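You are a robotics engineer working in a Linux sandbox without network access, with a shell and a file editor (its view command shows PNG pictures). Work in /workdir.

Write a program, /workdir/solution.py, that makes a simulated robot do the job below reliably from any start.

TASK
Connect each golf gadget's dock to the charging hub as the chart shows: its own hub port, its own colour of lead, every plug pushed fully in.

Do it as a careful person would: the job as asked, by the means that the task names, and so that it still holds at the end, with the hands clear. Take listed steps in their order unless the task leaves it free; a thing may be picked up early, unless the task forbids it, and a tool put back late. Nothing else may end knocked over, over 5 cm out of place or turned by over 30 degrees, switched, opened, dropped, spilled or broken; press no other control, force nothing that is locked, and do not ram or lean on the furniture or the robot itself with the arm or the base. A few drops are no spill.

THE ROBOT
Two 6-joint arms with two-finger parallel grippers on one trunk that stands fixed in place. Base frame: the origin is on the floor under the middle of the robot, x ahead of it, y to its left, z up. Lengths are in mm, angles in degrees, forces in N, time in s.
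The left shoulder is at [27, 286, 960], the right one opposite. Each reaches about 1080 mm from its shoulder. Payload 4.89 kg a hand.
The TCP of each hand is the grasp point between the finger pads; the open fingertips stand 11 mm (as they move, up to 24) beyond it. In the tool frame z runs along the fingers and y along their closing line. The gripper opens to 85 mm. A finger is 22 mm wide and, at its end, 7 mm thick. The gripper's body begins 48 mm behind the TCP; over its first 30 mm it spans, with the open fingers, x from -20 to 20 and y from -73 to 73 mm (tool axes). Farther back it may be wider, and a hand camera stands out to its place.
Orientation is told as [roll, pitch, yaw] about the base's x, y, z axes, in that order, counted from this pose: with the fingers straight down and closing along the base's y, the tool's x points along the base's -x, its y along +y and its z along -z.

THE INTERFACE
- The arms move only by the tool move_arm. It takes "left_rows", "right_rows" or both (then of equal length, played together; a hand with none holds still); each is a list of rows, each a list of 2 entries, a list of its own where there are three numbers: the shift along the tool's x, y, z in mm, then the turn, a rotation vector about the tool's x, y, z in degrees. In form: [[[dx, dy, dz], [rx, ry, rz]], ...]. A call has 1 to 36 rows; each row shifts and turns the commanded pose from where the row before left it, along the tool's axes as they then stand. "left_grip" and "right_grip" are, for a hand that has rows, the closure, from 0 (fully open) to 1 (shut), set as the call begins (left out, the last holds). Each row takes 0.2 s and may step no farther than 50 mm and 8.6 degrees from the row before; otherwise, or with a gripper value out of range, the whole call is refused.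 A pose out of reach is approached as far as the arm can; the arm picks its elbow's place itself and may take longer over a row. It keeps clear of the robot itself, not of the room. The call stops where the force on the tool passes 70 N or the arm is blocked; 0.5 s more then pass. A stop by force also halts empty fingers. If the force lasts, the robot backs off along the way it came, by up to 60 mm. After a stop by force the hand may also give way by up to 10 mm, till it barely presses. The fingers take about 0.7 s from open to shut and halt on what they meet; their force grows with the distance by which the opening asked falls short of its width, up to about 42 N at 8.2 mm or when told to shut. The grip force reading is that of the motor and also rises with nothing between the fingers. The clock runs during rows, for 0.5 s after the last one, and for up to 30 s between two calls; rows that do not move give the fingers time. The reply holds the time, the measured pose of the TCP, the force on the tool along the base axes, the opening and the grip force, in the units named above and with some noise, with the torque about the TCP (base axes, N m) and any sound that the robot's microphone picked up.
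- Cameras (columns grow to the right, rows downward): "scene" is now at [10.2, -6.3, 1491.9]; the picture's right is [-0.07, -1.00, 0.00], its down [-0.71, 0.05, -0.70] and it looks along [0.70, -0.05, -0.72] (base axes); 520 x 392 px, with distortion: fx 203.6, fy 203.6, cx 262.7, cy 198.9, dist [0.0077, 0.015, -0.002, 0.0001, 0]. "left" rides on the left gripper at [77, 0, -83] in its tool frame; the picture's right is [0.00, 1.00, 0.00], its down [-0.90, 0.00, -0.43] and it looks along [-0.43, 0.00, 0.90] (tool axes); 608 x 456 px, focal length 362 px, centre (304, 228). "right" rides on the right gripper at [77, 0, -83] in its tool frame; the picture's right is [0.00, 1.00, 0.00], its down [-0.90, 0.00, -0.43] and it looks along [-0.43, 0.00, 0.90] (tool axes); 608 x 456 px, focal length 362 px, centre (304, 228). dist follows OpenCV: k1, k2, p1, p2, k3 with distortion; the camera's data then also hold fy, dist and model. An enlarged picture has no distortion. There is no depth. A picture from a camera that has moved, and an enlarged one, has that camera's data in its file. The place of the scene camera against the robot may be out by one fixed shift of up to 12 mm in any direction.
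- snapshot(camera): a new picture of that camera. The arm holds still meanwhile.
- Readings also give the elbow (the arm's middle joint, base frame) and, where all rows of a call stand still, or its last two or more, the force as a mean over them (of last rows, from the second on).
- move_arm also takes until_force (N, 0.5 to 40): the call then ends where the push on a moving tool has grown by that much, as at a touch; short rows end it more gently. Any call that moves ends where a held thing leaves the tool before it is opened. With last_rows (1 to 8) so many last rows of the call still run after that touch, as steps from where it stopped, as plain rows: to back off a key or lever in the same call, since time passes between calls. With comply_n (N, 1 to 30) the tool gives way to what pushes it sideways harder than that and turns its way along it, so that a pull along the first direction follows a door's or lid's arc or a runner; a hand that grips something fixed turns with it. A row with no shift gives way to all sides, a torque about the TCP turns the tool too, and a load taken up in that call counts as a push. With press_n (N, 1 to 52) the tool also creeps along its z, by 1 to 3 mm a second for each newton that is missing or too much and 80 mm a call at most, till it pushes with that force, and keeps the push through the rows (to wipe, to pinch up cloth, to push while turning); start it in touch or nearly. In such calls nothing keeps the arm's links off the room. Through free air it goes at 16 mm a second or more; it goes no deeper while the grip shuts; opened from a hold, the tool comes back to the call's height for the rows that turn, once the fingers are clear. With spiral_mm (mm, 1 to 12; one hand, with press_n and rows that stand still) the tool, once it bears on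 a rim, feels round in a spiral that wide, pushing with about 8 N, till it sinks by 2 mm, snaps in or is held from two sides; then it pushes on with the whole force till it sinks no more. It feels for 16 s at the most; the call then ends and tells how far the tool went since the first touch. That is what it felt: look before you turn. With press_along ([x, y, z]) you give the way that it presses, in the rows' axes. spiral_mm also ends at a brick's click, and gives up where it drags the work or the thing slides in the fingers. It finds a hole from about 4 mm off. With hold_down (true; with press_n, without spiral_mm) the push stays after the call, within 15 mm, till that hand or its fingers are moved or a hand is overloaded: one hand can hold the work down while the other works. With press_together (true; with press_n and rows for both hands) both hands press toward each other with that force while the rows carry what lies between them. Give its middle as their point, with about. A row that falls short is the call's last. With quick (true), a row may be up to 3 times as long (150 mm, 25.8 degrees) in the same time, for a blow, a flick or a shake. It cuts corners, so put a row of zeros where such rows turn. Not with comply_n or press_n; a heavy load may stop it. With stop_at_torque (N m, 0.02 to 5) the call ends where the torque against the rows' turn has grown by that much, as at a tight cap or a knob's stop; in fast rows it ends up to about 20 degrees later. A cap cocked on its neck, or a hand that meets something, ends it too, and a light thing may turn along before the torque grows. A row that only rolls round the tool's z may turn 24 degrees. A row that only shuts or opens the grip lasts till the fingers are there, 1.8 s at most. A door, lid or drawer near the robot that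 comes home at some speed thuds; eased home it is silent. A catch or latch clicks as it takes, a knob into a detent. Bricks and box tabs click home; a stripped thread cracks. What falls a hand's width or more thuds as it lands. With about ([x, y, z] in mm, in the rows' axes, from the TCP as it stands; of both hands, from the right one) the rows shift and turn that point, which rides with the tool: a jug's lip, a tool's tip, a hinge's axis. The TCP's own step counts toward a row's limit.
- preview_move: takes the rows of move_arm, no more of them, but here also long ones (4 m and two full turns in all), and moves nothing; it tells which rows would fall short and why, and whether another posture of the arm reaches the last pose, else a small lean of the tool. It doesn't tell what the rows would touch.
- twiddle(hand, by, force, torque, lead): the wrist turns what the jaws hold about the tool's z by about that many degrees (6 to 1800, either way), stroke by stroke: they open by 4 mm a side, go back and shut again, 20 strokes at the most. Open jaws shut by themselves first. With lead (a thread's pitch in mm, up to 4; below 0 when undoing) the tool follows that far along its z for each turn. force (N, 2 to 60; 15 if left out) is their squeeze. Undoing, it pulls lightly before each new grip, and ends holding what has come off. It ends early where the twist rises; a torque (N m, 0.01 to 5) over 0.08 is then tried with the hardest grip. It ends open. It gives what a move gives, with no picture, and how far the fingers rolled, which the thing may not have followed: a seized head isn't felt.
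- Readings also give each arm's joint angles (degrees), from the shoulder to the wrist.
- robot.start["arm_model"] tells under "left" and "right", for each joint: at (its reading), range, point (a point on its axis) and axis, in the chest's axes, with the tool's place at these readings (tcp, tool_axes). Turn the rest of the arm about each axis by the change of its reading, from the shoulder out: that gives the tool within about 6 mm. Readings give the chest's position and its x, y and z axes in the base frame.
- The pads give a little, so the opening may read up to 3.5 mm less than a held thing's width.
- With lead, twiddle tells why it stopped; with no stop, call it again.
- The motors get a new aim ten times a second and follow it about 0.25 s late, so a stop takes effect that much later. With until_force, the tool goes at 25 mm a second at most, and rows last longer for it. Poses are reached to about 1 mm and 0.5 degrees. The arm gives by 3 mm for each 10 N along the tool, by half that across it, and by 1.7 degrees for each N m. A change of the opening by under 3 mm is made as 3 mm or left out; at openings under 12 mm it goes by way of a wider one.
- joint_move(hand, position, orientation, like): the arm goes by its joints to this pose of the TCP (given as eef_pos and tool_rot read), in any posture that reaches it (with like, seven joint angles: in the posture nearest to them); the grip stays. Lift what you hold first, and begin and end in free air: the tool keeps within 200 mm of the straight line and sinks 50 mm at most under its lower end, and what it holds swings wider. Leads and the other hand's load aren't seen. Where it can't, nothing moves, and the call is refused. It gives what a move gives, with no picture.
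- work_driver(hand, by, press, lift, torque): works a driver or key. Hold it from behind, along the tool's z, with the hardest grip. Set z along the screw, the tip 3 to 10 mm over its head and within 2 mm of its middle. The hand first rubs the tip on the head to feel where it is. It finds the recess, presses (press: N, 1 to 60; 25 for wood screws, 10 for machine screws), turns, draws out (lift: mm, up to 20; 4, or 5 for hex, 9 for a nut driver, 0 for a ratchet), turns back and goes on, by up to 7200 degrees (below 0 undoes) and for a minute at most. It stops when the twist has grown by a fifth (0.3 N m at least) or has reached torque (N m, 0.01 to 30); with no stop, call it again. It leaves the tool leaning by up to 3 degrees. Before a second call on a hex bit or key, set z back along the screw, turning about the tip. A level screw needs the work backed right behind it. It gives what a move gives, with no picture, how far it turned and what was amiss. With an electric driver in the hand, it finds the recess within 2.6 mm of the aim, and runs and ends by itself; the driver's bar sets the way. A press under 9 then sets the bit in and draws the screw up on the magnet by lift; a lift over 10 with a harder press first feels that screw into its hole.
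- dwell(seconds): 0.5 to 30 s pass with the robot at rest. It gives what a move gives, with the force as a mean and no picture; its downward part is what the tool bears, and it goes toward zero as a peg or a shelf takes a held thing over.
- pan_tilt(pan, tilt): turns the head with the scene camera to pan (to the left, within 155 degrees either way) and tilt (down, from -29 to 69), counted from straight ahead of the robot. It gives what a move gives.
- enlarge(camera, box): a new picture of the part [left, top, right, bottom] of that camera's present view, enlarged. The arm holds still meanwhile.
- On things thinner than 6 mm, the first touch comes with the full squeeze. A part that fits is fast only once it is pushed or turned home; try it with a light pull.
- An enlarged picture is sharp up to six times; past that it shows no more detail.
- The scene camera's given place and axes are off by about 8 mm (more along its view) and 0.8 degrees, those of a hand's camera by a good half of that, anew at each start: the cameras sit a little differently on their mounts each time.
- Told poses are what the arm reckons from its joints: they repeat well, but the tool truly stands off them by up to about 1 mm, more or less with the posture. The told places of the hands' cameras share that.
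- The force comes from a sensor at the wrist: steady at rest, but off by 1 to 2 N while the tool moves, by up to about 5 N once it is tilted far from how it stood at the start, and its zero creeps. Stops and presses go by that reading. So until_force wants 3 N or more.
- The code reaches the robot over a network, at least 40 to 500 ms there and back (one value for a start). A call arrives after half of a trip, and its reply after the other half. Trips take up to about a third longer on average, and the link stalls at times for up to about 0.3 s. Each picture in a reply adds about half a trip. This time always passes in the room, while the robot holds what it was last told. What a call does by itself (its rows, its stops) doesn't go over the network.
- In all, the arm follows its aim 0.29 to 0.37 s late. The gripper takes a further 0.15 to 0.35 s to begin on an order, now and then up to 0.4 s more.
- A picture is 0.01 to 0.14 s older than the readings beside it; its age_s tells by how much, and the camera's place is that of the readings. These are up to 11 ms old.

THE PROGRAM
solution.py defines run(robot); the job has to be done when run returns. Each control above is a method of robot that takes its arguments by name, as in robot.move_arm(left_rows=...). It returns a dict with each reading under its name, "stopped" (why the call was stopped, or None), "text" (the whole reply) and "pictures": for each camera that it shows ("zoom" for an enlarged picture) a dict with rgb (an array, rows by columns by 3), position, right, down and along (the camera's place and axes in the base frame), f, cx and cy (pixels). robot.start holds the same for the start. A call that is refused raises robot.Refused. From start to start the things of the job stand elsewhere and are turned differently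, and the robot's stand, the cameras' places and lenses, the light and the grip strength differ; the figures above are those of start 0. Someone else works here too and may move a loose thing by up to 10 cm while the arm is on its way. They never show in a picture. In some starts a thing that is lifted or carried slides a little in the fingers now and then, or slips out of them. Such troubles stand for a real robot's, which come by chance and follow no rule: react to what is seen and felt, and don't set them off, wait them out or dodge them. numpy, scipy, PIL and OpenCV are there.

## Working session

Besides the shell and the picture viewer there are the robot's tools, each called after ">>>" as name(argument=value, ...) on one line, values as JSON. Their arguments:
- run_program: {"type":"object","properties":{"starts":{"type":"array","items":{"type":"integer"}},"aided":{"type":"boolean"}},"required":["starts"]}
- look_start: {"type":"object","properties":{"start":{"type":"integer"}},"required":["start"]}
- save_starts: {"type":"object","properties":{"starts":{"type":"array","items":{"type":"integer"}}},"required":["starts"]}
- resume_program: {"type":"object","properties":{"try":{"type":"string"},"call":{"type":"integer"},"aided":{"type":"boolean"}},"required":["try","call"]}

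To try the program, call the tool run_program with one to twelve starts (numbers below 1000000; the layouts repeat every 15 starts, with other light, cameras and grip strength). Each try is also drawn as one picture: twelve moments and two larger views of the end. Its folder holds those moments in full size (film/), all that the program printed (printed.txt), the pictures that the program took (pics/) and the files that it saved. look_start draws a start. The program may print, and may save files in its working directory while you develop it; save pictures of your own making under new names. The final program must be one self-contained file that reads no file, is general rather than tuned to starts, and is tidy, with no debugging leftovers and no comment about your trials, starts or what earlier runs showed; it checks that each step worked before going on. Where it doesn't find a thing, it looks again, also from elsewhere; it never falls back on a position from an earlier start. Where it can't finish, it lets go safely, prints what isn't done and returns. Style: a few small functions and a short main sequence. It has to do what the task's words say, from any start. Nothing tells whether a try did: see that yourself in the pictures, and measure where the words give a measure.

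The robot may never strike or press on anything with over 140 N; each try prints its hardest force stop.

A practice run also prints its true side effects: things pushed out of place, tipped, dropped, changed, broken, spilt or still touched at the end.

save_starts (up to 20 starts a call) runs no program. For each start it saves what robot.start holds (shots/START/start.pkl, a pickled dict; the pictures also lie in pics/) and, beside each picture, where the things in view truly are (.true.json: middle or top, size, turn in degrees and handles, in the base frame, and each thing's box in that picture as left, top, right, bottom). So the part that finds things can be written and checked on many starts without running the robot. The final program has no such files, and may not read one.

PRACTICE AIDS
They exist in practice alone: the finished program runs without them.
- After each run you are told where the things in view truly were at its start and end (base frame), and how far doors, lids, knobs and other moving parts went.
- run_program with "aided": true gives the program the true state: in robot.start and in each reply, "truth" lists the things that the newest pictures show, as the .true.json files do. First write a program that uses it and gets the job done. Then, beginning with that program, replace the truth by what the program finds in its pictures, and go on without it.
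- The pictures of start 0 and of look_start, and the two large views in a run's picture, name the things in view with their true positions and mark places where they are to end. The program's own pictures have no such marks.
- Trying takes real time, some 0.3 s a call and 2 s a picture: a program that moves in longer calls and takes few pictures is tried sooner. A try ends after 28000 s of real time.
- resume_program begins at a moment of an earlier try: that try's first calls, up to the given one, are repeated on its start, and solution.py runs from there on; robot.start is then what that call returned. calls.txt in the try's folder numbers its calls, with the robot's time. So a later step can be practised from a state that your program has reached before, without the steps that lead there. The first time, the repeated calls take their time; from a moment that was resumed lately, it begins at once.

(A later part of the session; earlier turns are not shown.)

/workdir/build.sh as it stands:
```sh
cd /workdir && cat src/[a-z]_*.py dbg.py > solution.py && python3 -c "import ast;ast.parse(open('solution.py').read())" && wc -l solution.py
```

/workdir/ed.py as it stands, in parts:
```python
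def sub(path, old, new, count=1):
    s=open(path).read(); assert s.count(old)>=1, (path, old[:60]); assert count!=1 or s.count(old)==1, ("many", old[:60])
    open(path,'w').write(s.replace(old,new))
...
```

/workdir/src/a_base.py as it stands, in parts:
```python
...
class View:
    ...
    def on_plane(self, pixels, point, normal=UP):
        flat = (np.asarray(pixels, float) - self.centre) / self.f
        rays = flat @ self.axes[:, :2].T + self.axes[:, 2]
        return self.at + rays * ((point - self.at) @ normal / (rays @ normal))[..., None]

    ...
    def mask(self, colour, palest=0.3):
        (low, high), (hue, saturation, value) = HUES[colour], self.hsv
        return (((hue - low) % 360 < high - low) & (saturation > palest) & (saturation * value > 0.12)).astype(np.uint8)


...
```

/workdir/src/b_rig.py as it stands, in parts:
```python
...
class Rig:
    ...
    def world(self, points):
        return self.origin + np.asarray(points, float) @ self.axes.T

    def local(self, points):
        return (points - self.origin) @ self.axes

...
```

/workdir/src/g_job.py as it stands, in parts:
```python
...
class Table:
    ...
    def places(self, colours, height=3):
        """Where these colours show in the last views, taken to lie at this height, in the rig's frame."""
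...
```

```bash
cd /workdir; cat src/g_job.py
```

```text
# ---------------------------------------------------------------- the job

class Table:
    """The leads on the table: where they are to go, what the hands' cameras last showed of them, which plugs are in,
    which sockets may hold a plug that isn't fully in, and where taking a plug has done no good."""

    def __init__(self, arms, wiring):
        self.arms, self.wiring, self.rig, self.seated = arms, wiring, arms[0].rig, arms[0].seated
        self.views, self.doubtful, self.failed = {}, set(), []

    def look(self, x=-80, y=370):
        for arm in self.arms:
            arm.fly(Pose(arm.rig.world([x, y * SIDE[arm.hand], 320]), arm.rig.yaw), opening=85)
            self.views[arm] = arm.look()
            arm.park()

    def check(self, sockets):
        """Looks at these seated plugs from several sides; those that never show as fully in become doubtful."""
        unseen = set(sockets)
        for (y, lean), arm in product(((20, 8), (120, 8), (60, 22)), self.arms):
            if unseen:
                arm.fly(aim(arm.rig.world([80, SIDE[arm.hand] * y, 76]), 280, arm.rig.yaw, lean), opening=85)
                unseen = {socket for socket in unseen if not is_home(arm, self.seated[socket], socket)}
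                arm.park()
        dbg(" checked", sorted(sockets), "unseen", unseen)
        for socket in unseen:
            del self.seated[socket]
        self.doubtful |= unseen

    def anchor(self, colour):
        """The socket that holds the other end of this lead, if any."""
        return next((socket for socket, own in self.seated.items() if own == colour), None)

    def loose_plugs(self, colour):
        """(plug, support) for the loose plugs of a colour in the last views."""
        found = []
        for arm, view in self.views.items():
            seated = view.project(arm.rig.sockets[list(self.seated)] - BODY / 2 * arm.rig.inward)
            found += [(plug, share) for plug, share in find_plugs(view, colour, arm.rig)
                      if all(np.linalg.norm(seated - view.project(plug.middle), axis=1) * view.pixel_size(plug.middle) > 14)]
        return found

    def places(self, colours, height=3):
        """Where these colours show in the last views, taken to lie at this height, in the rig's frame."""
        places = [np.full((1, 3), 1000.0)]
        for arm, view in self.views.items():
            pixels = np.argwhere(sum(view.mask(colour) for colour in colours))[:, ::-1]
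            seen = arm.rig.local(view.on_plane(pixels, arm.rig.world([0, 0, height])))
            places.append(seen[SIDE[arm.hand] * seen[:, 1] > -30])
        return np.vstack(places)

    def room(self, colours, points, besides=()):
        """How far these points lie from the leads of these colours and from the places besides, as seen from above."""
        clutter = np.vstack([self.places(colours), *map(self.rig.local, besides)])
        return cKDTree(clutter[:, :2]).query(self.rig.local(np.array(points))[..., :2])[0]

    def loose_leads(self, but):
        taken = self.doubtful | set(self.seated)
        return [colour for colour, sockets in self.wiring.items() if colour != but and taken.isdisjoint(sockets)]

    def lies_on(self, upper, lower):
        """Whether a close look shows a loose lead lying on another: more often over it than under it, or, on one that
        was laid out from its socket and so over all the rest, anywhere."""
        for arm, view in self.views.items():
            touching = cv2.dilate(solid(view.mask(upper), 50), np.ones((7, 7))) & solid(view.mask(lower), 50)
            points = view.on_plane(np.argwhere(touching)[:, ::-1], arm.rig.world([0, 0, 5]))
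            points = points[arm.rig.on_table(points)]
            if len(points) > 10:
                middle = (points.min(axis=0) + points.max(axis=0)) / 2
                close = arm.zoom(middle, min(1.4 * np.ptp(points, axis=0).max() + 120, 330))
                allowed = underpasses(close, upper, lower, middle) if self.anchor(lower) is None else 0
                dbg(" cross", upper, "over", lower, underpasses(close, lower, upper, middle), "under", underpasses(close, upper, lower, middle))
                if underpasses(close, lower, upper, middle) > allowed:
                    return True
        return False

    def in_the_way(self, colour):
        """The loose lead that has to go before this one is taken, or None: the topmost of those that lie on it, or
        about the hub, where it would shut them in."""
        first = colour
        for other in self.loose_leads(colour):
            x, y, _ = self.places([other]).T
            if np.sum((x < 75) & (abs(y) < 175)) > 80:
                first = other
                dbg(" in front", other, np.sum((x < 75) & (abs(y) < 175)))
        for _ in range(2):
            upper = next((other for other in self.loose_leads(first) if self.lies_on(other, first)), None)
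            if upper is None:
                break
            first = upper
        return first if first != colour else None

    def choose(self, colour, socket):
        """(plug, rise, socket it can go to directly) for the loose plug that is best to take, or None.
        If the last views show none, the hands look from other places."""
        for place in (None, (-120, 180), (0, 470), (-190, 330)):
            if place:
                self.look(*place)
            choices = []
            for plug, share in self.loose_plugs(colour):
                room = self.room(set(HUES) - {colour}, plug.along(np.arange(-28, 0, 8))).min()
                failures = sum(np.linalg.norm((plug.middle - failed)[:2]) < 20 for failed in self.failed)
                rise = 5.0 if room < 18 or failures % 2 else 1.5
                trouble = 60 * failures + 6 * max(22 - room, 0) + 150 * (1 - share)
                for target, detour in ((socket, 0), (None, 80)):
                    plan = failures < 3 and plan_grasp(self.arms, plug, rise, target)
                    choices += [(trouble + detour + plan[0], plug, rise, target)] if plan else []
            dbg(" choices", [(round(c[0]), self.rig.local(c[1].middle).round().tolist(), round(c[1].yaw), c[2], c[3]) for c in choices])
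            if choices:
                return min(choices, key=lambda choice: choice[0])[1:]
        return None

    def clear_spots(self, colour, origin, wish):
        """Plugs that point away from origin and would lie near the wished place, clear of the other leads; best first."""
        x, y = np.mgrid[-110:241:10, -700:701:10].reshape(2, -1)
        middles = self.rig.world(np.column_stack([x, y, np.full_like(x, HALF)]))
        short = np.linalg.norm((wish - origin)[:2]) - np.linalg.norm((middles - origin)[:, :2], axis=1)
        fit = (-20 < short) & (short < 120) & ((x < -20) | (abs(y) > 300)) & self.rig.on_table(middles, 80)
        spots = [Plug.about(middle, heading(middle - origin)) for middle in middles[fit]]
        room = self.room(set(HUES) - {colour}, [spot.along(np.arange(-70, 11, 8)) for spot in spots], self.failed).min(axis=1)
        crossed = np.sum(self.room(self.loose_leads(colour), np.linspace(middles[fit], origin, 30)) < 12, axis=0)
        costs = abs(short) / 12 + np.maximum(220 - abs(y), 0) / 3 + np.linalg.norm((middles - wish)[:, :2], axis=1) / 20
        return [spots[k] for k in np.argsort(costs[fit] + crossed - np.minimum(room, 45))]


def take(table, colour, socket):
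    """Takes a loose plug of this colour, by a hold that suits the socket if there is one. Gives the hold or None."""
    plug, rise, target = table.choose(colour, socket) or (None, 0, 0)
    if plug is None:
        return None
    _, hold, hover = plan_grasp(table.arms, plug, rise, target)
    dbg(" take", hold.arm.hand, hover.at, np.array(hover[1:]), hold.back)
    seen = measure(hold.arm, colour, plug, hover.moved(80 * UP))
    plan = seen and (plan_grasp([hold.arm], seen, rise, target) or plan_grasp([hold.arm], seen, rise))
    if plan:
        _, hold, goal = plan
        if np.abs(np.subtract(goal[1:], hover[1:])).max() > 15:
            hold.arm.fly(goal.moved(80 * UP))
    hold = plan and close_on(hold, colour, seen, goal)
    if not hold:
        table.failed.append(plug.middle)
    return hold


def landing_pose(table, hold, colour, goal, wish):
    """The pose from which the hanging lead's far end just touches a clear spot near the wished one, or None."""
    arm, behind = hold.arm, -turn("z", goal.yaw + hold.back)[:, 0]
    for spot, lean in product(table.clear_spots(colour, goal.at + 35 * behind, wish), (goal.lean, 0)):
        pose = goal._replace(at=spot.along(BARREL) - SAG * behind + HANG * UP, lean=lean)
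        if SIDE[arm.hand] * arm.rig.local(spot.middle)[1] > 0 and possible(arm, pose.moved(35 * UP)):
            dbg(" far", arm.rig.local(spot.along(BARREL)), spot.yaw)
            return pose
    return None


def bring(table, hold, colour, goal, wish):
    """Carries the plug to the goal. If the lead's other end is loose, the whole lead is first lifted clear of the table
    and that end is landed near the wished place. False if the plug was lost, or snagged and was laid down again."""
    arm, rig, start = hold.arm, hold.arm.rig, hold.arm.pose
    x, y, _ = rig.local(start.at)
    landing = table.anchor(colour) is None and landing_pose(table, hold, colour, goal, wish)
    if landing:
        hanging = carry(hold, start.moved((CRUISE - 20) * UP), landing.moved(35 * UP)) and arm.call(STILL * 3)
        arrived = hanging and carry(hold, landing, goal)
    else:
        arrived = carry(hold, start.moved(25 * UP), start._replace(at=rig.world([-70, y if x > 0 else 0.8 * y, 115])), goal)
    if arrived:
        return True
    if hold.filled:
        height = max(arm.pose.at[2] - start.at[2], 0)
        outward = np.clip(0.8 * (height - 120), 0, max(TABLE_EDGE[arm.hand] - 150 - abs(y), 0))
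        rest = start.moved(SIDE[arm.hand] * outward * rig.left)
        arm.move(rest.moved(min(height, 120) * UP), rest, step=20, until_force=12)
        table.failed.append(hold.plug.middle)
    let_go(arm)
    return False


def lay_aside(table, hold, colour, socket):
    """Lays the held plug down on a clear spot from which it can be taken straight to the socket. A lead that is loose
    at both ends is laid along the table's side, its plug turned outward so that the slack bows away from the edge."""
    arm, rig, anchor, side = hold.arm, hold.arm.rig, table.anchor(colour), SIDE[hold.arm.hand]
    if anchor is None:
        origin, wish = (rig.world([x, side * (TABLE_EDGE[arm.hand] - 95), 0]) for x in (-75, 220))
    else:
        origin = rig.sockets[anchor] - 70 * rig.inward
        wish = origin + 290 * side * rig.left
    spots = (spot.swung(spot.yaw + 25 * side * (anchor is None)) for spot in table.clear_spots(colour, origin, wish))
    poses = (pose for spot in spots for pose in hold.poses(spot) if plan_grasp(table.arms, spot, socket=socket))
    rest = next(poses, None)
    dbg(" rest", rest and rig.local(rest.at), rest and rest.yaw)
    if rest is None or bring(table, hold, colour, rest.moved(70 * UP), origin):
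        arm.move(rest or arm.pose.moved(-150 * UP), step=8, until_force=6)
        let_go(arm)


def move_away(table, colour):
    """Lays a loose lead aside. Should it have to be moved again, its other end is the first choice."""
    port = table.wiring[colour][0]
    hold = take(table, colour, port)
    if hold:
        lay_aside(table, hold, colour, port)
        table.failed.append(hold.plug.middle)


def unplug(table, colour, socket):
    """Draws the plug out of this socket, if there is one, by the hand nearer to its dock. Gives the hold or None."""
    table.doubtful.discard(socket)
    seated = table.seated.pop(socket, None)
    arms = sorted(table.arms, key=lambda arm: -SIDE[arm.hand] * SOCKETS[table.wiring[colour][1], 1])
    hold = next((hold for hold in (Hold.planned(arm, lean) for arm in arms for lean in (10, 24)) if hold.suits(socket)), None)
    if hold is None:
        raise NotFound("no hand reaches a socket")
    arm, rig = hold.arm, hold.arm.rig
    plug = Plug(rig.sockets[socket], rig.yaw)
    plug = measure(arm, colour, plug, hold.before(socket, 0, 80)) or plug
    hold = close_on(hold, colour, plug, hold.pose(Plug(plug.front, rig.yaw)))
    if hold:
        arm.move(arm.pose.moved(-25 * rig.inward), step=2)
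    elif seated:
        table.seated[socket] = seated
    return hold


def plug_in(table, hold, colour, socket):
    """Puts the held plug into the socket, or else lays it down where it can be taken again."""
    arm, rig = hold.arm, hold.arm.rig
    if hold.suits(socket):
        y = SOCKETS[socket, 1]
        goal, wish = hold.pose(Plug(rig.world([-35, y, 105]), rig.yaw)), rig.world([-70, y + 320 * SIDE[arm.hand], 0])
        if not bring(table, hold, colour, goal, wish):
            return
        for left, up in PROBES:
            seen = carry(hold, hold.before(socket, 22)) and inspect(hold, colour)
            if not seen or not seen.suits(socket, -1):
                break
            hold = seen
            if push_home(hold, socket, left * rig.left + up * UP):
                let_go(arm)
                table.seated[socket] = colour
                if not is_home(arm, colour, socket):
                    arm.park()
                    table.check([socket])
                return
        dbg(" FAILED")
        arm.move(hold.before(socket, 30), hold.before(socket, 40, 40), step=10, until_force=25)
    if hold.filled:
        lay_aside(table, hold, colour, socket)
    else:
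        let_go(arm)


def connect(table, colour):
    """Plugs a lead into its sockets, the hub's first, after laying aside what is in its way. A lead whose loose end
    can't be brought in is taken by its seated end and laid out anew."""
    sockets, misses, moved = table.wiring[colour], 0, []
    for _ in range(14):
        empty = [socket for socket in sockets if socket not in table.seated]
        if not empty:
            break
        table.look()
        socket, other = empty[0], table.in_the_way(colour)
        if other and moved.count(other) < 3:
            dbg("==", other, "away")
            move_away(table, other)
            moved.append(other)
        else:
            dbg("==", colour, socket)
            if socket in table.doubtful:
                hold = unplug(table, colour, socket)
            elif misses >= 3 and len(empty) == 1:
                hold, socket = unplug(table, colour, table.anchor(colour)), sockets[0]
            else:
                hold = take(table, colour, socket)
            if hold:
                plug_in(table, hold, colour, socket)
            misses = 0 if socket in table.seated else misses + 1
        for arm in table.arms:
            arm.park()


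def find_rig(robot, first):
    """The rig as the scene camera shows it; the head turns from place to place till it is found."""
    for x, y in ((800, 0), (800, 250), (800, -250), (600, 0), (1000, 0))[first:]:
        target = np.array([x, y, 800.0])
        robot.pan_tilt(pan=float(heading(target)), tilt=42)
        scene = View(robot.snapshot(camera="scene")["pictures"]["scene"])
        rig = spot_rig(View(enlarged(robot, "scene", scene, target, 800)), target)
        if rig:
            return rig
    raise NotFound("the hub and the docks were not found")


def calibrate(arm, rig):
    """Lets a hand measure the rig and its own camera's mount from several sides; False if too few rings showed."""
    side, sightings = SIDE[arm.hand], []
    arm.rig, arm.mount = rig, np.zeros(6)
    for distance, yaw, lean, y in ((300, 0, 22, 0), (240, -35, 30, 40), (240, 35, 30, -20), (230, 0, 0, 0),
                                   (210, 0, 42, 50), (200, 0, 20, -50)):
        arm.move(aim(arm.rig.world([20, side * y, 25]), distance, arm.rig.yaw + side * yaw, lean), opening=85)
        view = arm.look()
        rig = arm.rig if sightings else spot_rig(view, arm.rig.world([40, 0, 50]))
        rings = rig and find_rings(view, rig, 12)
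        if rings:
            sightings.append((view.picture, rings))
            arm.rig, arm.mount = adjust(rig, sightings)
    arm.park()
    dbg(arm.rig.origin, arm.rig.yaw, arm.mount, [len(rings) for _, rings in sightings])
    return sum(len(rings) for _, rings in sightings) >= 20


def survey(robot, arms):
    """Finds the hub and the docks with the arms out of the way, then measures them with each hand."""
    for first in range(3):
        for arm in arms:
            arm.move(Pose(np.array([480.0, 600.0 * SIDE[arm.hand], 1080.0]), 0.0))
        rig = find_rig(robot, first)
        if all(calibrate(arm, rig) for arm in arms):
            return
    raise NotFound("the sockets could not be measured")


def stand_clear(arm):
    """Sets down whatever the hand still holds and takes it out of the way."""
    if arm.read("opening") < GAPE - 5:
        arm.move(arm.pose.moved(-500 * UP), step=15, until_force=6)
        let_go(arm)
    if arm.rig:
        arm.park()


def run(robot):
    seated = {}
    arms = [Arm(robot, hand, seated) for hand in SIDE]
    try:
        survey(robot, arms)
        table = Table(arms, in_order(read_chart(arms)))
        dbg(table.wiring)
        for _ in range(3):
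            if len(seated) < len(SOCKETS):
                for colour in table.wiring:
                    connect(table, colour)
                    film(robot)
                table.check(list(seated))
    except (NotFound, robot.Refused) as trouble:
        print("Stopped:", trouble)
    for arm in arms:
        stand_clear(arm)
    undone = [colour for colour in HUES if list(seated.values()).count(colour) < 2]
    print("Not connected: " + ", ".join(undone) if undone else "All leads are connected.")
```

```bash
cd /workdir; cat src/d_chart.py src/e_plug.py
```

```text
# ---------------------------------------------------------------- reading the chart

def lettering(patch):
    """The light letters on a dark label, their lines set side by side, as a vector that can be compared."""
    _, ink = cv2.threshold(patch, 0, 1, cv2.THRESH_OTSU)
    marks, _ = ndimage.label(ink)
    sizes = np.bincount(marks.ravel())
    sizes[np.r_[0, marks[0], marks[-1], marks[:, 0], marks[:, -1]]] = 0
    letters = sizes[marks] > 25
    lines = [np.zeros((24, 1))]
    for rows, in ndimage.find_objects(ndimage.label(letters.any(axis=1))[0]):
        columns = np.flatnonzero(letters[rows].any(axis=0))
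        line = letters[rows, columns[0]:columns[-1] + 1].astype(float)
        if len(line) > 9:
            lines.append(np.pad(cv2.resize(line, (24 * line.shape[1] // len(line) + 1, 24)), ((0, 0), (4, 4))))
    text = ndimage.gaussian_filter(cv2.resize(np.hstack(lines)[:, 5:-4] if lines[1:] else lines[0], (120, 24)), 1.5)
    text = (text - text.mean(axis=1, keepdims=True)).ravel()
    return text / (np.linalg.norm(text) + 1e-9)


def socket_label(view, rig, socket):
    """The lettering above a socket."""
    rise, half_width, half_height = (19, 20, 10) if socket in PORTS else (26, 39, 17)
    points = grid(rig.sockets[socket] + rise * UP, -rig.left, -UP, half_width, half_height, 0.4)
    return lettering(view.sample(points, view.rgb.min(axis=2)))


def chart_line(view, colour):
    """The two ends of the longest straight bar of this colour, from left to right as the robot sees it, or None."""
    for shape in sorted(cv2.findContours(view.mask(colour), cv2.RETR_LIST, cv2.CHAIN_APPROX_NONE)[0], key=len, reverse=True):
        middle, (length, width), angle = cv2.minAreaRect(shape)
        if length < width:
            length, width, angle = width, length, angle + 90
        if length > max(30, 6 * width):
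            ends = middle + np.outer([-0.5, 0.5], length * turn("z", angle)[:2, 0])
            return ends[np.argsort(-ends[:, 0])]
    return None


def chart_rows(view):
    """{colour: the lettering at the left and at the right end of its line}, if a hand's picture shows every line."""
    lines = {colour: chart_line(view, colour) for colour in HUES}
    if any(ends is None for ends in lines.values()):
        return None
    order = sorted(lines, key=lambda colour: -lines[colour][:, 1].mean())
    flat = np.array([(end, row) for row in range(len(order)) for end in (0, 1)], float)
    warp, _ = cv2.findHomography(flat, np.vstack([lines[colour] for colour in order]))

    def label(row, start, stop):
        points = np.dstack(np.meshgrid(np.arange(start, stop, 1 / 200), row + np.arange(-0.52, 0.48, 1 / 80)))
        pixels = cv2.perspectiveTransform(points, warp).astype(np.float32)
        return lettering(cv2.remap(view.rgb.min(axis=2), pixels, None, cv2.INTER_CUBIC))

    return {colour: (label(row, -0.65, 0.05), label(row, 0.95, 2.35)) for row, colour in enumerate(order)}


def match_labels(wanted, sockets, labels):
    """For each wanted lettering the socket that bears it, or None unless one pairing is clearly the best."""
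    ranked = sorted((sum(text @ labels[s] for text, s in zip(wanted, pairing)), pairing) for pairing in permutations(sockets))
    (second, _), (best, pairing) = ranked[-2:]
    dbg("match", round(best, 2), round(best - second, 2), pairing)
    return pairing if best > 0.55 * len(wanted) and best - second > 0.08 else None


def read_chart(arms):
    """{colour: (hub port, dock socket)} as the chart has it. Each hand tries from several places."""
    for (y, height, lean), arm in product(((20, 310, 38), (110, 350, 42), (60, 270, 32)), arms):
        rig, labels = arm.rig, {}
        arm.fly(aim(rig.world([84, SIDE[arm.hand] * y / 3, 110]), 380, rig.yaw, lean - 12), opening=85)
        for socket, place in enumerate(rig.sockets):
            labels[socket] = socket_label(arm.zoom(place + 20 * UP, 150), rig, socket)
        arm.fly(aim(rig.world([350, SIDE[arm.hand] * y, height]), 560, rig.yaw, lean))
        rows = chart_rows(arm.look())
        arm.park()
        ends = rows and [match_labels(texts, sockets, labels) for texts, sockets in zip(zip(*rows.values()), (PORTS, DOCKS))]
        if ends and all(ends):
            return dict(zip(rows, zip(*ends)))
    raise NotFound("the chart could not be read")


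def in_order(wiring):
    """The wiring in the order in which the fewest cords hang from a dock over a port that is still empty."""
    def hindrance(order):
        return sum(max(60 - abs(SOCKETS[wiring[first][1], 1] - SOCKETS[wiring[later][0], 1]), 0)
                   for first, later in combinations(order, 2))

    return {colour: wiring[colour] for colour in min(permutations(wiring), key=hindrance)}


# ---------------------------------------------------------------- seeing plugs

def plug_shape(edge=3.0, wide=4.7, narrow=2.9):
    """Points whose hulls are the body, with its rounded edges, and the boot; the origin is at the barrel's root."""
    octant = unit(np.array([v for v in product(range(3), repeat=3) if any(v)], float))
    corner = [BODY / 2 - edge, HALF - edge, HALF - edge] + edge * octant
    body = np.vstack([corner * signs for signs in product((-1, 1), repeat=3)]) - [BODY / 2, 0, 0]
    around = np.linspace(0, 2 * np.pi, 24, endpoint=False)
    boot = [(x, r * np.cos(a), r * np.sin(a)) for x, r in ((-BODY, wide), (-BODY - BOOT, narrow)) for a in around]
    return body, np.array(boot)


PLUG_SHAPE = plug_shape()


class Plug(namedtuple("Plug", "front yaw pitch roll", defaults=(0.0, 0.0))):
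    """The middle of a plug body's front face and the way its barrel points; pitch is upward."""

    @classmethod
    def about(cls, middle, yaw):
        return cls(middle + turn("z", yaw)[:, 0] * BODY / 2, yaw)

    @property
    def axes(self):
        return Rotation.from_euler("ZYX", [self.yaw, -self.pitch, self.roll], degrees=True).as_matrix()

    def along(self, distance):
        return self.front + np.multiply.outer(distance, self.axes[:, 0])

    @property
    def middle(self):
        return self.along(-BODY / 2)

    def swung(self, yaw):
        """This plug, turned to that yaw about the place where the fingers take it."""
        return self._replace(front=self.along(-PINCH) + PINCH * self._replace(yaw=yaw).axes[:, 0], yaw=yaw)


def outlines(view, plug):
    """The outlines of the body and of the boot in a picture, as convex polygons."""
    shapes = [view.project(plug.front + part @ plug.axes.T) for part in PLUG_SHAPE]
    return [s[cv2.convexHull(s.astype(np.float32), returnPoints=False).ravel()] for s in shapes]


def outside(polygon, pixels):
    """How far the pixels lie outside a convex polygon."""
    sides = np.roll(polygon, -1, axis=0) - polygon
    normals = sides[:, ::-1] * [1, -1] / (np.linalg.norm(sides, axis=1, keepdims=True) + 1e-9)
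    return (pixels @ normals.T - (normals * polygon).sum(axis=1)).max(axis=1)


def edge_pixels(mask):
    """The points halfway between a mask's pixels and their neighbours outside it."""
    across, down = np.argwhere(mask[:, 1:] != mask[:, :-1]), np.argwhere(mask[1:] != mask[:-1])
    return np.vstack([across[:, ::-1] + [0.5, 0], down[:, ::-1] + [0, 0.5]])


def plug_edges(view, colour, plug, upto):
    """The edges of what has the plug's colour and is about as saturated, about the plug and upto so far along it."""
    saturation = np.median(view.sample(plug.along(np.arange(-38.0, -4))[None], view.hsv[1]))
    edges = edge_pixels(view.mask(colour, max(0.3, 0.6 * saturation)))
    places = (view.on_plane(edges, plug.middle) - plug.front) @ plug.axes
    return edges[(np.linalg.norm(places + [BODY / 2, 0, 0], axis=1) < 48) & (places[:, 0] < upto)]


def off_outline(view, plug, pixels):
    """How many mm the pixels lie outside the plug's outline."""
    return np.minimum(*(outside(shape, pixels) for shape in outlines(view, plug))) * view.pixel_size(plug.middle)


def support(view, edges, plug):
    """The share of the plug's outline along which the picture has an edge."""
    size, shapes, rim = view.pixel_size(plug.middle), outlines(view, plug), []
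    for own, other in (shapes, shapes[::-1]):
        closed = np.vstack([own, own[:1]])
        run = np.r_[0, np.cumsum(np.linalg.norm(np.diff(closed, axis=0), axis=1))]
        points = np.column_stack([np.interp(np.arange(0, run[-1], 0.7 / size), run, c) for c in closed.T])
        rim.append(points[outside(other, points) > 0])
    return float(np.mean(cKDTree(edges).query(np.vstack(rim))[0] < 1 + 0.5 / size))


def fit_plug(views, colour, guess, spread, upto=BODY):
    """The plug near a guess that fits the views best, and its least support. spread tells how far off the guess
    may be: ahead, sideways and upward, and in yaw, pitch and roll."""
    edges, spread = [plug_edges(view, colour, guess, upto) for view in views], np.array(spread, float)

    def make(x):
        return Plug(guess.front + guess.axes @ (x[:3] * spread[:3]), *np.add(guess[1:], x[3:] * spread[3:]))

    def misfit(x, near, blur):
        plug = make(x)
        parts = [np.arctan(off_outline(view, plug, e) / blur) * np.sqrt(160 / len(e)) for view, e in zip(views, near)]
        return np.concatenate(parts + [np.arcsinh(x)])

    def near_outline(view, pixels, plug, gate):
        cord = np.linalg.norm(pixels - view.project(plug.along(-BODY - BOOT - 6)), axis=1) * view.pixel_size(plug.middle)
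        pixels = pixels[(np.abs(off_outline(view, plug, pixels)) < gate) & (cord > 7)]
        return pixels[::len(pixels) // 300 + 1]

    x = np.zeros(6)
    for gate, blur in ((7, 3.0), (3, 1.0), (1.5, max(0.35, views[0].pixel_size(guess.middle) / 2))):
        near = [near_outline(view, e, make(x), gate) for view, e in zip(views, edges)]
        if min(map(len, near)) < 12:
            return guess, 0.0
        x = least_squares(misfit, x, args=(near, blur), max_nfev=15).x
    return make(x), min(support(view, e, make(x)) for view, e in zip(views, edges))


def locate_plug(views, colour, guess):
    """(plug, support) for the plug that two close views show near a guess, lying or propped up on its nose."""
    level, _ = fit_plug(views[1:], colour, guess, (8, 8, 0.1, 20, 0.5, 2))
    best = fit_plug(views, colour, level, (3, 3, 0.7, 5, 2, 6))
    for pitch, skew in product((-25, -50), (0, -25, 25)):
        if best[1] < 0.6:
            propped = Plug(guess.front + 3 * UP, guess.yaw + skew, pitch)
            for spread in ((8, 8, 4, 20, 15, 6), (3, 3, 3, 5, 5, 15)):
                propped, share = fit_plug(views, colour, propped, spread)
            best = max(best, (propped, share), key=lambda fit: fit[1])
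    return best


def lying_guess(view, mask, middle):
    """The level plug about this middle that best covers the mask."""
    marks = np.array([(x, y, 0) for x in (-11, -5, 5, 11) for y in (-4, 4)] + [(x, 0, 0) for x in (-17, -21, -25, -29)]
                     + [(x, y, 0) for x in (-8, 0, 8) for y in (-13, 13)] + [(x, y, 0) for x in (21, 26) for y in (-3, 3)])
    worth = np.r_[np.ones(12), -0.7 * np.ones(10)]
    yaws = np.arange(0, 360, 10)
    covered = view.sample(np.array([middle + marks @ turn("z", yaw).T for yaw in yaws]), mask.astype(np.float32))
    return Plug.about(middle, float(yaws[(covered @ worth).argmax()]))


def find_plugs(view, colour, rig):
    """(plug, support) for the plugs of one colour that a picture shows lying on the table or on the hub."""
    mask = view.mask(colour)
    depth = cv2.distanceTransform(mask, cv2.DIST_L2, cv2.DIST_MASK_PRECISE)
    pixels = np.argwhere(depth > 2)[:, ::-1]
    thick = depth[pixels[:, 1], pixels[:, 0]] * view.pixel_size(rig.resting_places(view, pixels)) > 4.3
    cores = np.zeros_like(mask)
    cores[pixels[thick, 1], pixels[thick, 0]] = 1
    _, _, stats, centres = cv2.connectedComponentsWithStats(cores)
    found = []
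    for area, middle in zip(stats[1:, cv2.CC_STAT_AREA], rig.resting_places(view, centres[1:])):
        if 6 < area * view.pixel_size(middle) ** 2 < 700 and rig.on_table(middle):
            guess = lying_guess(view, mask, middle)
            fits = [fit_plug([view], colour, g, (8, 8, 0.2, 20, 1, 2)) for g in (guess, Plug.about(middle, guess.yaw + 180))]
            plug, share = max(fits, key=lambda fit: fit[1])
            if share > 0.66 and all(np.linalg.norm(plug.middle - other.middle) > 10 for other, _ in found):
                found.append((plug, share))
    return found


def solid(mask, least):
    """The mask without its pieces of fewer than so many pixels."""
    pieces, _ = ndimage.label(mask, np.ones((3, 3)))
    return mask * (np.bincount(pieces.ravel())[pieces] >= least)


def underpasses(view, colour, other, point):
    """How often a close picture, taken of this point, shows a lead broken where it passes under another."""
    size = view.pixel_size(point)
    reach = np.ones((2 * round(4 / size) + 1,) * 2)
    own, across = (cv2.morphologyEx(view.mask(c), cv2.MORPH_OPEN, np.ones((3, 3))) for c in (colour, other))
    meetings = cv2.dilate(own, reach) & cv2.dilate(solid(across, 30 / size ** 2), reach)
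    pieces = solid(own & meetings, 5 / size ** 2)
    return ndimage.label(pieces, np.ones((3, 3)))[1] - len(np.unique(ndimage.label(meetings)[0][pieces > 0]))
```

```bash
cd /workdir; cat src/f_hold.py dbg.py ed.py summ.py t_unit.py; python3 summ.py runs/019_start*
```

```text
# ---------------------------------------------------------------- holding plugs

class Hold(namedtuple("Hold", "arm front lean roll back")):
    """How a plug sits in a hand: its front in tool axes, the hand's lean and roll that make it level, and
    back, 0 if its barrel points away from the camera and 180 if toward it."""

    @classmethod
    def planned(cls, arm, lean, roll=0, back=0, rise=1.5):
        """The hold got on a lying plug with the fingertips this far above its underside."""
        axes = Pose(np.zeros(3), 0, lean, roll).axes
        tips = rise - HALF + abs(11 * np.sin(np.radians(lean))) + abs(19 * np.sin(np.radians(roll)))
        front = np.array([PINCH * np.cos(np.radians(back)), 0, -tips]) @ axes + [0, 0, FINGERTIP]
        return cls(arm, front, lean, roll, back)

    @property
    def facing(self):
        return -1 if self.back else 1

    def pose(self, plug):
        """The hand's pose at which the held plug would be this one."""
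        pose = Pose(np.zeros(3), plug.yaw - self.back, self.lean + self.facing * plug.pitch, self.roll)
        return pose.moved(plug.front - pose.axes @ self.front)

    def poses(self, plug):
        """The same for each way round that the wrist can go there, as far as the open hand has room."""
        poses = [self.pose(plug._replace(yaw=self.back + wrap(plug.yaw - self.back) + turns)) for turns in (0, -360, 360)]
        return [pose for pose in poses if abs(pose.yaw) < 230 and possible(self.arm, pose, GAPE)
                and reachable(self.arm.hand, pose.moved(CRUISE * UP))]

    def before(self, socket, gap, above=0.0):
        rig = self.arm.rig
        return self.pose(Plug(rig.sockets[socket] - gap * rig.inward + above * UP, rig.yaw))

    def suits(self, socket, margin=0.5):
        return not (self.back or self.roll) and 0 <= self.lean < 38 and possible(self.arm, self.before(socket, 0), margin=margin)

    @property
    def plug(self):
        pose, by_edges = self.arm.pose, self.arm.read("opening") > 15.5
        return Plug(pose.at + pose.axes @ self.front, pose.yaw + self.back, self.facing * (pose.lean - self.lean), 45 * by_edges)

    def holding(self, plug):
        """This hold, corrected to where the plug is."""
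        pose = self.arm.pose
        return self._replace(front=(plug.front - pose.at) @ pose.axes, lean=pose.lean - self.facing * plug.pitch)

    @property
    def filled(self):
        """Whether the fingers are as far apart as a plug's faces or, if it lay rolled, its edges."""
        return 11 < self.arm.read("opening") < 19.5


GRASPS = sorted((abs(skew) + abs(lean - 10) / 3 + 2 * abs(roll), skew, lean, roll, back) for skew, lean, roll, back
                in product((0, -12, 12, -22, 22), (10, 2, 24, 32, 42, -15), (0, -12, 12), (0, 180)))


def plan_grasp(arms, plug, rise=1.5, socket=None):
    """(cost, hold, pose) of the handiest grasp, one that suits the socket if that is given, or None.
    The closing fingers may have to turn the plug by a small skew."""
    for (cost, skew, lean, roll, back), arm in product(GRASPS, arms):
        hold = Hold.planned(arm, lean, roll, back, rise)
        if socket is None or hold.suits(socket):
            for pose in hold.poses(plug.swung(plug.yaw + skew)):
                return cost, hold, pose
    return None


def measure(arm, colour, plug, hover):
    """Flies to the hover pose and measures the plug from there and from aside; None if it isn't there."""
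    sides = [hover.moved(way * hover.axes[:, 1] + lift * UP) for lift, way in product((10, 70, 130), (110, -110))]
    sides += [hover._replace(yaw=hover.yaw + way).moved(lift * UP) for lift, way in product((40, 100), (70, -70))]
    side = next((pose for pose in sides if possible(arm, pose, GAPE, margin=20)), hover.moved(100 * UP))
    arm.fly(side, opening=GAPE)
    views = [arm.zoom(plug.middle, 120)]
    arm.move(hover.moved(max(side.at[2] - hover.at[2] - 10, 0) * UP), hover)
    views.append(arm.zoom(plug.middle, 120))
    plug, share = locate_plug(views, colour, plug)
    dbg("   hover", arm.rig.local(plug.middle), np.array(plug[1:]), round(share, 2))
    for view in views: note("hover", view, colour, plug, arm.pose)
    plug = plug._replace(pitch=plug.pitch + PITCH_BIAS)
    on_table = arm.rig.world([0, 0, HALF + abs(11 * plug.axes[2, 0])])
    if plug.middle[2] < on_table[2] + 1.2:
        plug = plug._replace(front=plug.front - plug.middle + views[1].on_plane(views[1].project(plug.middle), on_table))
    return plug if share > 0.55 else None


def inspect(hold, colour):
    """The hold as the hand's camera shows it, or None if the fingers have no such plug."""
    if not hold.filled:
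        return None
    view = hold.arm.zoom(hold.plug.middle, 75)
    plug, share = fit_plug([view], colour, hold.plug, (4, 1, 0.01, 0.01, 0.01, 0.01))
    dbg("   inspect", (plug.front - hold.plug.front) @ plug.axes, round(share, 2)); note("inspect", view, colour, plug, hold.arm.pose)
    return hold.holding(plug) if share > 0.3 else None


def close_on(hold, colour, plug, goal):
    """Lowers the open fingers to the goal and shuts them on the plug. Gives the hold, or None after letting go."""
    arm = hold.arm
    if arm.move(goal.moved(max(arm.pose.at[2] - goal.at[2] - 15, 30) * UP), goal.moved(22 * UP), step=10, until_force=10):
        arm.settle(goal.moved(20 * UP))
        if arm.move(goal, step=3, until_force=8) or arm.pose.at[2] < goal.at[2] + 2.5:
            arm.grip(0)
            hold = inspect(hold.holding(plug.swung(arm.pose.yaw + hold.back)), colour)
            if hold:
                return hold
    let_go(arm)
    return None


def let_go(arm):
    arm.grip(GAPE)
    back = -4 * turn("z", arm.pose.yaw)[:, 0]
    arm.move(arm.pose.moved(back + 3 * UP), arm.pose.moved(back + 55 * UP), until_force=20)


def carry(hold, *poses):
    """Moves with the plug, stopping if its cord snags; False if it did or if the plug is gone."""
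    return hold.arm.move(*poses, step=20, until_force=12) and hold.filled


def push_home(hold, socket, shift):
    """Pushes the held plug at the socket before it, aiming off by shift; True once it has snapped in.
    The hardest push is kept for a barrel that has sunk into the hole."""
    arm, rig = hold.arm, hold.arm.rig
    arm.settle(hold.before(socket, 15).moved(shift))
    arm.move(hold.before(socket, -4).moved(shift), step=1.2, until_force=6)
    heard, touch = arm.reply["text"], hold.plug.front
    for force in (20, 32, 46):
        sunk, gap = (hold.plug.front - touch) @ rig.inward, (rig.sockets[socket] - hold.plug.front) @ rig.inward
        dbg("   push", force, rig.local(hold.plug.front) - SOCKETS[socket])
        if gap > BARREL + 6 or not hold.filled or (force > 32 and sunk < 1.5 and gap > 4):
            break
        arm.call(STILL * 2, press_n=force, press_along=(rig.inward @ arm.pose.axes).tolist())
        if "snap" in heard + arm.reply["text"]:
            dbg("   snapped", force, rig.local(hold.plug.front) - SOCKETS[socket])
            return True
    arm.move(arm.pose.moved(-12 * rig.inward), step=2)
    return False


def is_home(arm, colour, socket):
    """Whether the hand's camera shows a plug of this colour fully in the socket. It goes by the plug's rear,
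    since the glossy face mirrors its front."""
    home = Plug(arm.rig.sockets[socket], arm.rig.yaw)
    view = arm.zoom(home.middle, 100)
    plug, share = fit_plug([view], colour, home, (3, 1, 0.01, 1, 0.5, 3), upto=-6)
    dbg("   seated", (plug.front - home.front) @ home.axes, round(share, 2)); note("seated", view, colour, plug, arm.pose)
    depth, aside, _ = (plug.front - home.front) @ home.axes
    return share > 0.4 and -1.5 < depth < 6 and abs(aside) < 3




# ---- development wrapper
import pickle as _pk, time as _time, traceback as _tb
_LOG = open("debug.txt", "w"); _NOTES = open("notes.pkl", "wb"); _P = [None]; _LIMIT = 1e9
def dbg(*a):
    print(*[np.round(x, 1).tolist() if isinstance(x, (np.ndarray, float, np.floating)) else x for x in a], file=_LOG, flush=True)
def note(kind, view, colour, plug, pose):
    pic = {k: v for k, v in view.picture.items() if k != "rgb"}
    truth = _P[0].truth
    truth = [t for t in (truth["things"] if isinstance(truth, dict) else truth or []) if t["name"] == colour + " plug"]
    _pk.dump(dict(kind=kind, n=_P[0].n, png=cv2.imencode(".png", view.rgb)[1], pic=pic, at=view.at, axes=view.axes, white=view.white, colour=colour, plug=tuple(plug), pose=tuple(pose), truth=truth), _NOTES); _NOTES.flush()
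    for t in truth:
        if np.linalg.norm(plug.middle - t["centre"]) < 20: dbg("      truth", t["centre"], wrap(t["yaw"] - 90), t.get("tilt"), "mine", plug.along(-15.5), wrap(plug.yaw))
def film(robot, colour=None, arm=None):
    if colour: return
    enlarged(robot, "scene", View(_P[0].scene), np.array((720, 0, 780), float), 1000)
    truth = _P[0].truth
    for t in (truth["things"] if isinstance(truth, dict) else truth or []):
        if colour and t["name"] == colour + " plug": dbg("      hang", t["centre"] - arm.pose.at, t.get("tilt"), "z", t["centre"][2])
class _Proxy:
    def __init__(s, r): s._r = r; s.start = r.start; s.Refused = r.Refused; s.n = 0; s.truth = r.start.get("truth"); _P[0] = s
    def __getattr__(s, name):
        f = getattr(s._r, name)
        def g(**k):
            if s.n >= _LIMIT: raise KeyError("limit")
            out = f(**k); s.n += 1
            if out.get("truth") is not None and out.get("pictures"): s.truth = out["truth"]
            if name == "snapshot" and k["camera"] == "scene": s.scene = out["pictures"]["scene"]
            if name == "move_arm":
                h = "left" if "left_rows" in k else "right"
                extra = [l for l in out["text"].split("\n") if l and not l.startswith(("left_", "right_", "chest", "head", "time_s", "left joints", "right joints"))]
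                dbg(f"  #{s.n} t={out['time_s']:.0f}", h[0], len(k[h + '_rows']), " ".join(f"{a[-7:]}={np.round(b, 2).tolist()}" for a, b in k.items() if not a.endswith(("rows", "along"))), out[h + "_eef_pos"], out[h + "_tool_rot"], "F", out[h + "_wrist_force"], "w", out[h + "_opening"], "STOP" if out["stopped"] else "", [e.replace("; the commanded pose is now the measured one", "").replace("stopped in ", "")[:130] for e in extra] or "")
            else:
                dbg(f"  #{s.n}", name, k)
            return out
        return g
_run = run
def run(robot):
    t = _time.time()
    try: _run(_Proxy(robot))
    except Exception: dbg(_tb.format_exc()); print(_tb.format_exc()[-300:])
    dbg("real", _time.time() - t, "cpu", _time.process_time())
def sub(path, old, new, count=1):
    s=open(path).read(); assert s.count(old)>=1, (path, old[:60]); assert count!=1 or s.count(old)==1, ("many", old[:60])
    open(path,'w').write(s.replace(old,new))
def between(path, a, b, new):
    s=open(path).read(); i=s.index(a); j=s.index(b,i) if b else len(s)
    open(path,'w').write(s[:i]+new+s[j:])
import sys,re,glob
for d in sys.argv[1:]:
    out=[];cur=None
    for l in open(d+'/debug.txt'):
        l=l.rstrip()
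        if l.startswith('=='):
            w=l.split(); cur=[w[1][0]+w[2]+':']; out.append(cur)
        elif cur is None:
            if l.startswith(' rest'): out.append(['(clear)'])
        elif l.startswith(' choices []'): cur.append('N')
        elif l.startswith(' take'): cur.append('T' if l.endswith(' 0') else 'Tb')
        elif l.startswith('   hover'):
            if float(l.split()[-1])<0.75: cur.append('h'+l.split()[-1])
        elif l.startswith('   inspect'):
            v=eval(l[l.index('['):l.index(']')+1]); (cur.append(f'i{v[0]:+.0f}' if float(l.split()[-1])>=0.5 else 'i?'+l.split()[-1]) if abs(v[0])>2.4 or float(l.split()[-1])<0.5 else None)
        elif l.startswith(' rest'): cur.append('R')
        elif l.startswith('   push'): cur.append('p')
        elif l.startswith('   snapped'): cur.append('S'+l.split()[1])
        elif l.startswith('   seated'):
            v=eval(l[l.index('['):l.index(']')+1]); cur.append(f'g{v[0]:+.1f}/'+l.split()[-1]) if not(0<=v[0]<3.5 and float(l.split()[-1])>=0.6) else None
        elif l.startswith(' checked'): cur.append('CHK'+l.split('unseen')[1].strip().replace('set()',''))
        elif l.startswith(' FAILED'): cur.append('FAIL')
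        elif l.startswith('Traceback'): cur.append('CRASH')
        elif l.startswith('real'): out.append(['real',l.split()[1]])
        elif l.startswith('  #') and 'STOP' in l:
            if 'force=12' in l: cur.append('snag' if 'force on' in l else 'lost')
            elif 'force=8' in l or 'force=10' in l: cur.append('touch')
            elif 'force=20' in l: cur.append('upstop')
            elif 'force=' not in l and 'press' not in l: cur.append('HARD')
    print(d[5:],' | '.join(' '.join(c) for c in out)); print()
from t_cross import *
import time
import notes; notes.dbg=print
class R: start={}
seated={}; arms=[Arm(R,h,seated) for h in SIDE]
for a in arms: a.rig=Rig([740,44,740],0)
t=Table(arms,{'red':(2,5),'yellow':(3,9),'blue':(4,7),'purple':(1,8),'green':(0,6)})
t.views={arms[0]:pic('runs/018_start35/pics/061_left.png'),arms[1]:pic('runs/018_start35/pics/101_right.png')}
for a in arms: a.zoom=lambda p,w,a=a: t.views[a]
print(t.in_the_way('red'))
t.failed.append(np.array([950,-530,746.]))
for arm,c in zip(arms,('blue','purple')):
    side=SIDE[arm.hand]; t0=time.time()
    origin, wish = (arm.rig.world([x, side * (TABLE_EDGE[arm.hand] - 95), 0]) for x in (-95, 220))
    hold=Hold.planned(arm,10)
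    spots = (spot.swung(spot.yaw + 25 * side) for spot in t.clear_spots(c, origin, wish))
    rest=next(pose for spot in spots for pose in hold.poses(spot) if plan_grasp(arms, spot, socket=2))
    print(arm.rig.local(rest.at),rest.yaw, landing_pose(t,hold,c,rest.moved(70*UP),origin),time.time()-t0)
019_start30 r2: T p S20 | r5: T p p S32 | y3: T i+3 p S20 | y9: T p p S32 | b4: T p S20 | b7: T p p S32 | gaway: T R | p1: T h0.6 p S20 | p8: T p S20 | g0: T CRASH | real 1077.3

019_start38 r2: T p S20 | r5: T p S20 | y3: T p S20 | y9: T p p S32 | b4: T p S20 g-0.1/0.7 | b7: T p S20 | p1: Tb R | p1: T p p S32 | p8: T p S20 | g0: T h0.7 CRASH | real 1102.9

019_start39 r2: T p S20 | r5: T p p S32 | y3: T p p S32 | y9: T p p S32 | b4: T p p S32 | b7: T p p S32 | p1: T p p S32 | gaway: T CRASH | real 919.3

019_start41 r2: Tb R | r2: T p S20 | r5: T p p S32 | gaway: T R | y3: T p S20 | y9: T p S20 | b4: T h0.7 p p S32 | b7: T p S20 | p1: Tb R | p1: T h0.7 p S20 | p8: T p S20 | g0: T CRASH | real 1383.2

019_start42 paway: T R | r2: T p p S32 | r5: T p S20 | gaway: T R | gaway: T R | y3: T p S20 | y9: T p S20 | b4: T p S20 | b7: T p S20 | p1: T h0.7 p S20 | p8: T h0.7 p p S32 | g0: T h0.7 CRASH | real 1391.6

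019_start44 paway: T R | r2: T p S20 | r5: T p p S32 | paway: T h0.7 R | gaway: T R | y3: T p p S32 | y9: T p p S32 | b4: T p p S32 | b7: T p p S32 | p1: T p S20 | p8: T p S20 | g0: T CRASH | real 1326.2

019_start50 gaway: T h0.6 R | paway: Tb R | baway: T R | baway: T R | baway: T R | r2: T p S20 | r5: T p S20 | paway: T R | y3: T p S20 | y9: T p p S32 | b4: T p S20 | b7: T p S20 | p1: T p p S32 | p8: T h0.7 p S20 | g0: T CRASH | real 1755.6

019_start51 paway: T R | r2: T p p S32 | r5: T p p S32 | paway: T R | paway: T R | paway: T R | gaway: T R | y3: T p S20 | y9: T p S20 g-0.1/0.7 | b4: T p S20 | b7: T p S20 | p1: T p p p snag FAIL R | p1: T p p S32 | p8: T h0.7 p S20 | g0: T CRASH | real 1922.2
```

```bash
cd /workdir; python3 - <<'E'
from ed import *
sub('src/g_job.py','''        for arm, view in self.views.items():
            pixels = np.argwhere(sum(view.mask(colour) for colour in colours))[:, ::-1]
            seen = arm.rig.local(view.on_plane(pixels, arm.rig.world([0, 0, height])))
''','''        for (arm, view), colour in product(self.views.items(), colours):
            seen = arm.rig.local(view.on_plane(np.argwhere(view.mask(colour))[:, ::-1], arm.rig.world([0, 0, 3])))
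''')
sub('src/g_job.py','''    def places(self, colours, height=3):
        """Where these colours show in the last views, taken to lie at this height, in the rig's frame."""''','''    def places(self, colours):
        """Where these colours show in the last views, taken to lie on the table, in the rig's frame."""''')
E
grep -n "places(" src/*.py; sh build.sh; grep -nE "^==|cross|in front|^ rest|^ far|choices" runs/019_start50/debug.txt | cut -c1-220 | head -70; cat sec.sh ov.py
```

```text
src/b_rig.py:22:    def resting_places(self, view, pixels):
src/e_plug.py:137:    thick = depth[pixels[:, 1], pixels[:, 0]] * view.pixel_size(rig.resting_places(view, pixels)) > 4.3
src/e_plug.py:142:    for area, middle in zip(stats[1:, cv2.CC_STAT_AREA], rig.resting_places(view, centres[1:])):
src/g_job.py:43:    def places(self, colours):
src/g_job.py:53:        clutter = np.vstack([self.places(colours), *map(self.rig.local, besides)])
src/g_job.py:81:            x, y, _ = self.places([other]).T
1146 solution.py
53: in front purple 350
55: cross yellow over purple 0 under 0
57: cross green over purple 4 under 0
59: cross yellow over green 0 under 2
61: cross purple over green 0 under 4
62:== green away
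63: choices [(12, [-84.0, -242.0, 5.0], 184, 1.5, 0), (80, [-84.0, -242.0, 5.0], 184, 1.5, None), (15, [-79.0, -288.0, 5.0], 186, 1.5, 0), (83, [-79.0, -288.0, 5.0], 186, 1.5, None)]
81: rest [204.3, -568.2, 28.5] -25.2
82: far [-103.4, -572.0, 7.6] -176.4
93: in front purple 359
95: cross yellow over purple 0 under 0
96:== purple away
97: choices [(87, [37.0, -209.0, 2.0], 174, 1.5, None), (92, [45.0, -163.0, 3.0], 173, 1.5, None)]
113: rest [101.5, -369.9, 28.8] -156.4
114: far [-129.8, -513.3, 7.6] -147.3
125: cross blue over red 2 under 0
127: cross red over blue 0 under 2
128:== blue away
129: choices [(1, [-35.0, 401.0, 6.0], 165, 1.5, 4), (81, [-35.0, 401.0, 6.0], 165, 1.5, None), (0, [-9.0, 445.0, 6.0], 163, 1.5, 4), (80, [-9.0, 445.0, 6.0], 163, 1.5, None)]
145: rest [204.3, 468.6, 26.7] 22.3
146: far [-103.4, 482.3, 6.0] 174.3
157: cross blue over red 2 under 0
159: cross red over blue 0 under 2
160:== blue away
161: choices [(2, [-85.0, 480.0, 6.0], 149, 1.5, 4), (82, [-85.0, 480.0, 6.0], 149, 1.5, None), (65, [211.0, 470.0, 7.0], 28, 5.0, 4), (145, [211.0, 470.0, 7.0], 28, 5.0, None)]
177: rest [202.6, 418.8, 26.2] 12.4
178: far [-102.6, 486.3, 6.0] 164.4
189: cross blue over red 4 under 0
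191: cross red over blue 0 under 4
192:== blue away
193: choices [(2, [-82.0, 459.0, 6.0], 173, 1.5, 4), (82, [-82.0, 459.0, 6.0], 173, 1.5, None), (60, [208.0, 423.0, 7.0], 5, 5.0, 4), (140, [208.0, 423.0, 7.0], 5, 5.0, None)]
209: rest [133.8, 488.3, 27.0] 26.7
210: far [-103.5, 481.0, 6.0] 177.5
221: cross blue over red 0 under 0
222:== red 2
223: choices [(3, [-88.0, 332.0, 6.0], 214, 1.5, 2), (83, [-88.0, 332.0, 6.0], 214, 1.5, None), (1, [-67.0, 290.0, 6.0], 207, 1.5, 2), (81, [-67.0, 290.0, 6.0], 207, 1.5, None)]
241: far [-68.5, 343.4, 6.0] 86.1
264:== red 5
265: choices [(6, [-81.0, 295.0, 6.0], 67, 1.5, 5), (81, [-81.0, 295.0, 6.0], 67, 1.5, None)]
301: cross purple over yellow 4 under 0
303: cross yellow over purple 0 under 4
304:== purple away
305: choices [(1, [-120.0, -482.0, 5.0], 268, 1.5, 1), (81, [-120.0, -482.0, 5.0], 268, 1.5, None), (60, [104.0, -375.0, 6.0], 21, 5.0, 1), (140, [104.0, -375.0, 6.0], 21, 5.0, None)]
323: rest [202.5, -490.5, 28.1] -9.5
324: far [-113.6, -490.9, 7.6] -179.0
335: cross purple over yellow 0 under 0
336:== yellow 3
337: choices [(1, [-82.0, -367.0, 5.0], 215, 1.5, 3), (81, [-82.0, -367.0, 5.0], 215, 1.5, None), (3, [-54.0, -404.0, 5.0], 218, 1.5, 3), (83, [-54.0, -404.0, 5.0], 218, 1.5, None)]
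353: far [-68.9, -383.8, 7.6] -86.5
374:== yellow 9
375: choices [(8, [-73.0, -332.0, 5.0], 294, 1.5, 9), (83, [-73.0, -332.0, 5.0], 294, 1.5, None)]
415:== blue 4
416: choices [(2, [-80.0, 488.0, 6.0], 156, 1.5, 4), (82, [-80.0, 488.0, 6.0], 156, 1.5, None)]
432: far [-25.8, 273.1, 6.0] 79.5
453:== blue 7
454: choices [(6, [-45.0, 228.0, 6.0], 104, 1.5, 7), (81, [-45.0, 228.0, 6.0], 104, 1.5, None)]
491:== purple 1
492: choices [(20, [-66.0, -447.0, 5.0], 173, 1.5, 1), (88, [-66.0, -447.0, 5.0], 173, 1.5, None), (99, [207.0, -500.0, 5.0], 279, 5.0, 1), (179, [207.0, -500.0, 5.0], 279, 5.0, None)]
511: far [-26.4, -313.4, 7.6] -79.9
534:== purple 8
535: choices [(7, [-39.0, -296.0, 5.0], 255, 1.5, 8), (82, [-39.0, -296.0, 5.0], 255, 1.5, None)]
570:== green 0
571: choices [(1, [-75.0, -542.0, 5.0], 205, 1.5, 0), (81, [-75.0, -542.0, 5.0], 205, 1.5, None)]
608:    crossed = np.sum(self.room(self.loose_leads(colour), np.linspace(middles[fit], origin, 30)) < 12, axis=0)
# sec.sh run pattern nth
awk -v pat="$2" -v n="$3" '/^==/{on=0} $0~pat{c++; if(c==n) on=1} on' runs/$1/debug.txt | sed -E 's/the force on the tool changed by as much as was asked.*//; s/\((left|right) hand\)//; s/the (left|right) tool went since the first touch/went/' | cut -c1-${4:-200}
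# ov.py run first last [hand] : overview snapshots between two calls
import sys,re,cv2,numpy as np,glob
run,a,b=sys.argv[1],int(sys.argv[2]),int(sys.argv[3]); hand=sys.argv[4] if len(sys.argv)>4 else ''
step=int(sys.argv[5]) if len(sys.argv)>5 else 1
ims=[]
for f in sorted(glob.glob(f'runs/{run}/pics/*.png'),key=lambda f:int(f.split('/')[-1].split('_')[0])):
    n,k=f.split('/')[-1][:-4].split('_')
    im=None
    if a<=int(n)<=b and (k==hand or (hand in('','both') and k in('left','right'))): im=cv2.imread(f)[::-1,::-1].copy()
    if a<=int(n)<=b and hand=='scene' and k=='zoom':
        im=cv2.imread(f)
        if im.shape[1]!=520: im=None
    if im is not None: cv2.putText(im,n,(5,22),0,0.8,(0,0,255),2); ims.append(im)
ims=ims[::step][:9]; print(len(ims))
ims=[cv2.resize(i,(540,405)) for i in ims]
while len(ims)%3: ims.append(ims[0]*0)
cv2.imwrite('v/ov.png',np.vstack([np.hstack(ims[i:i+3]) for i in range(0,len(ims),3)]))
```

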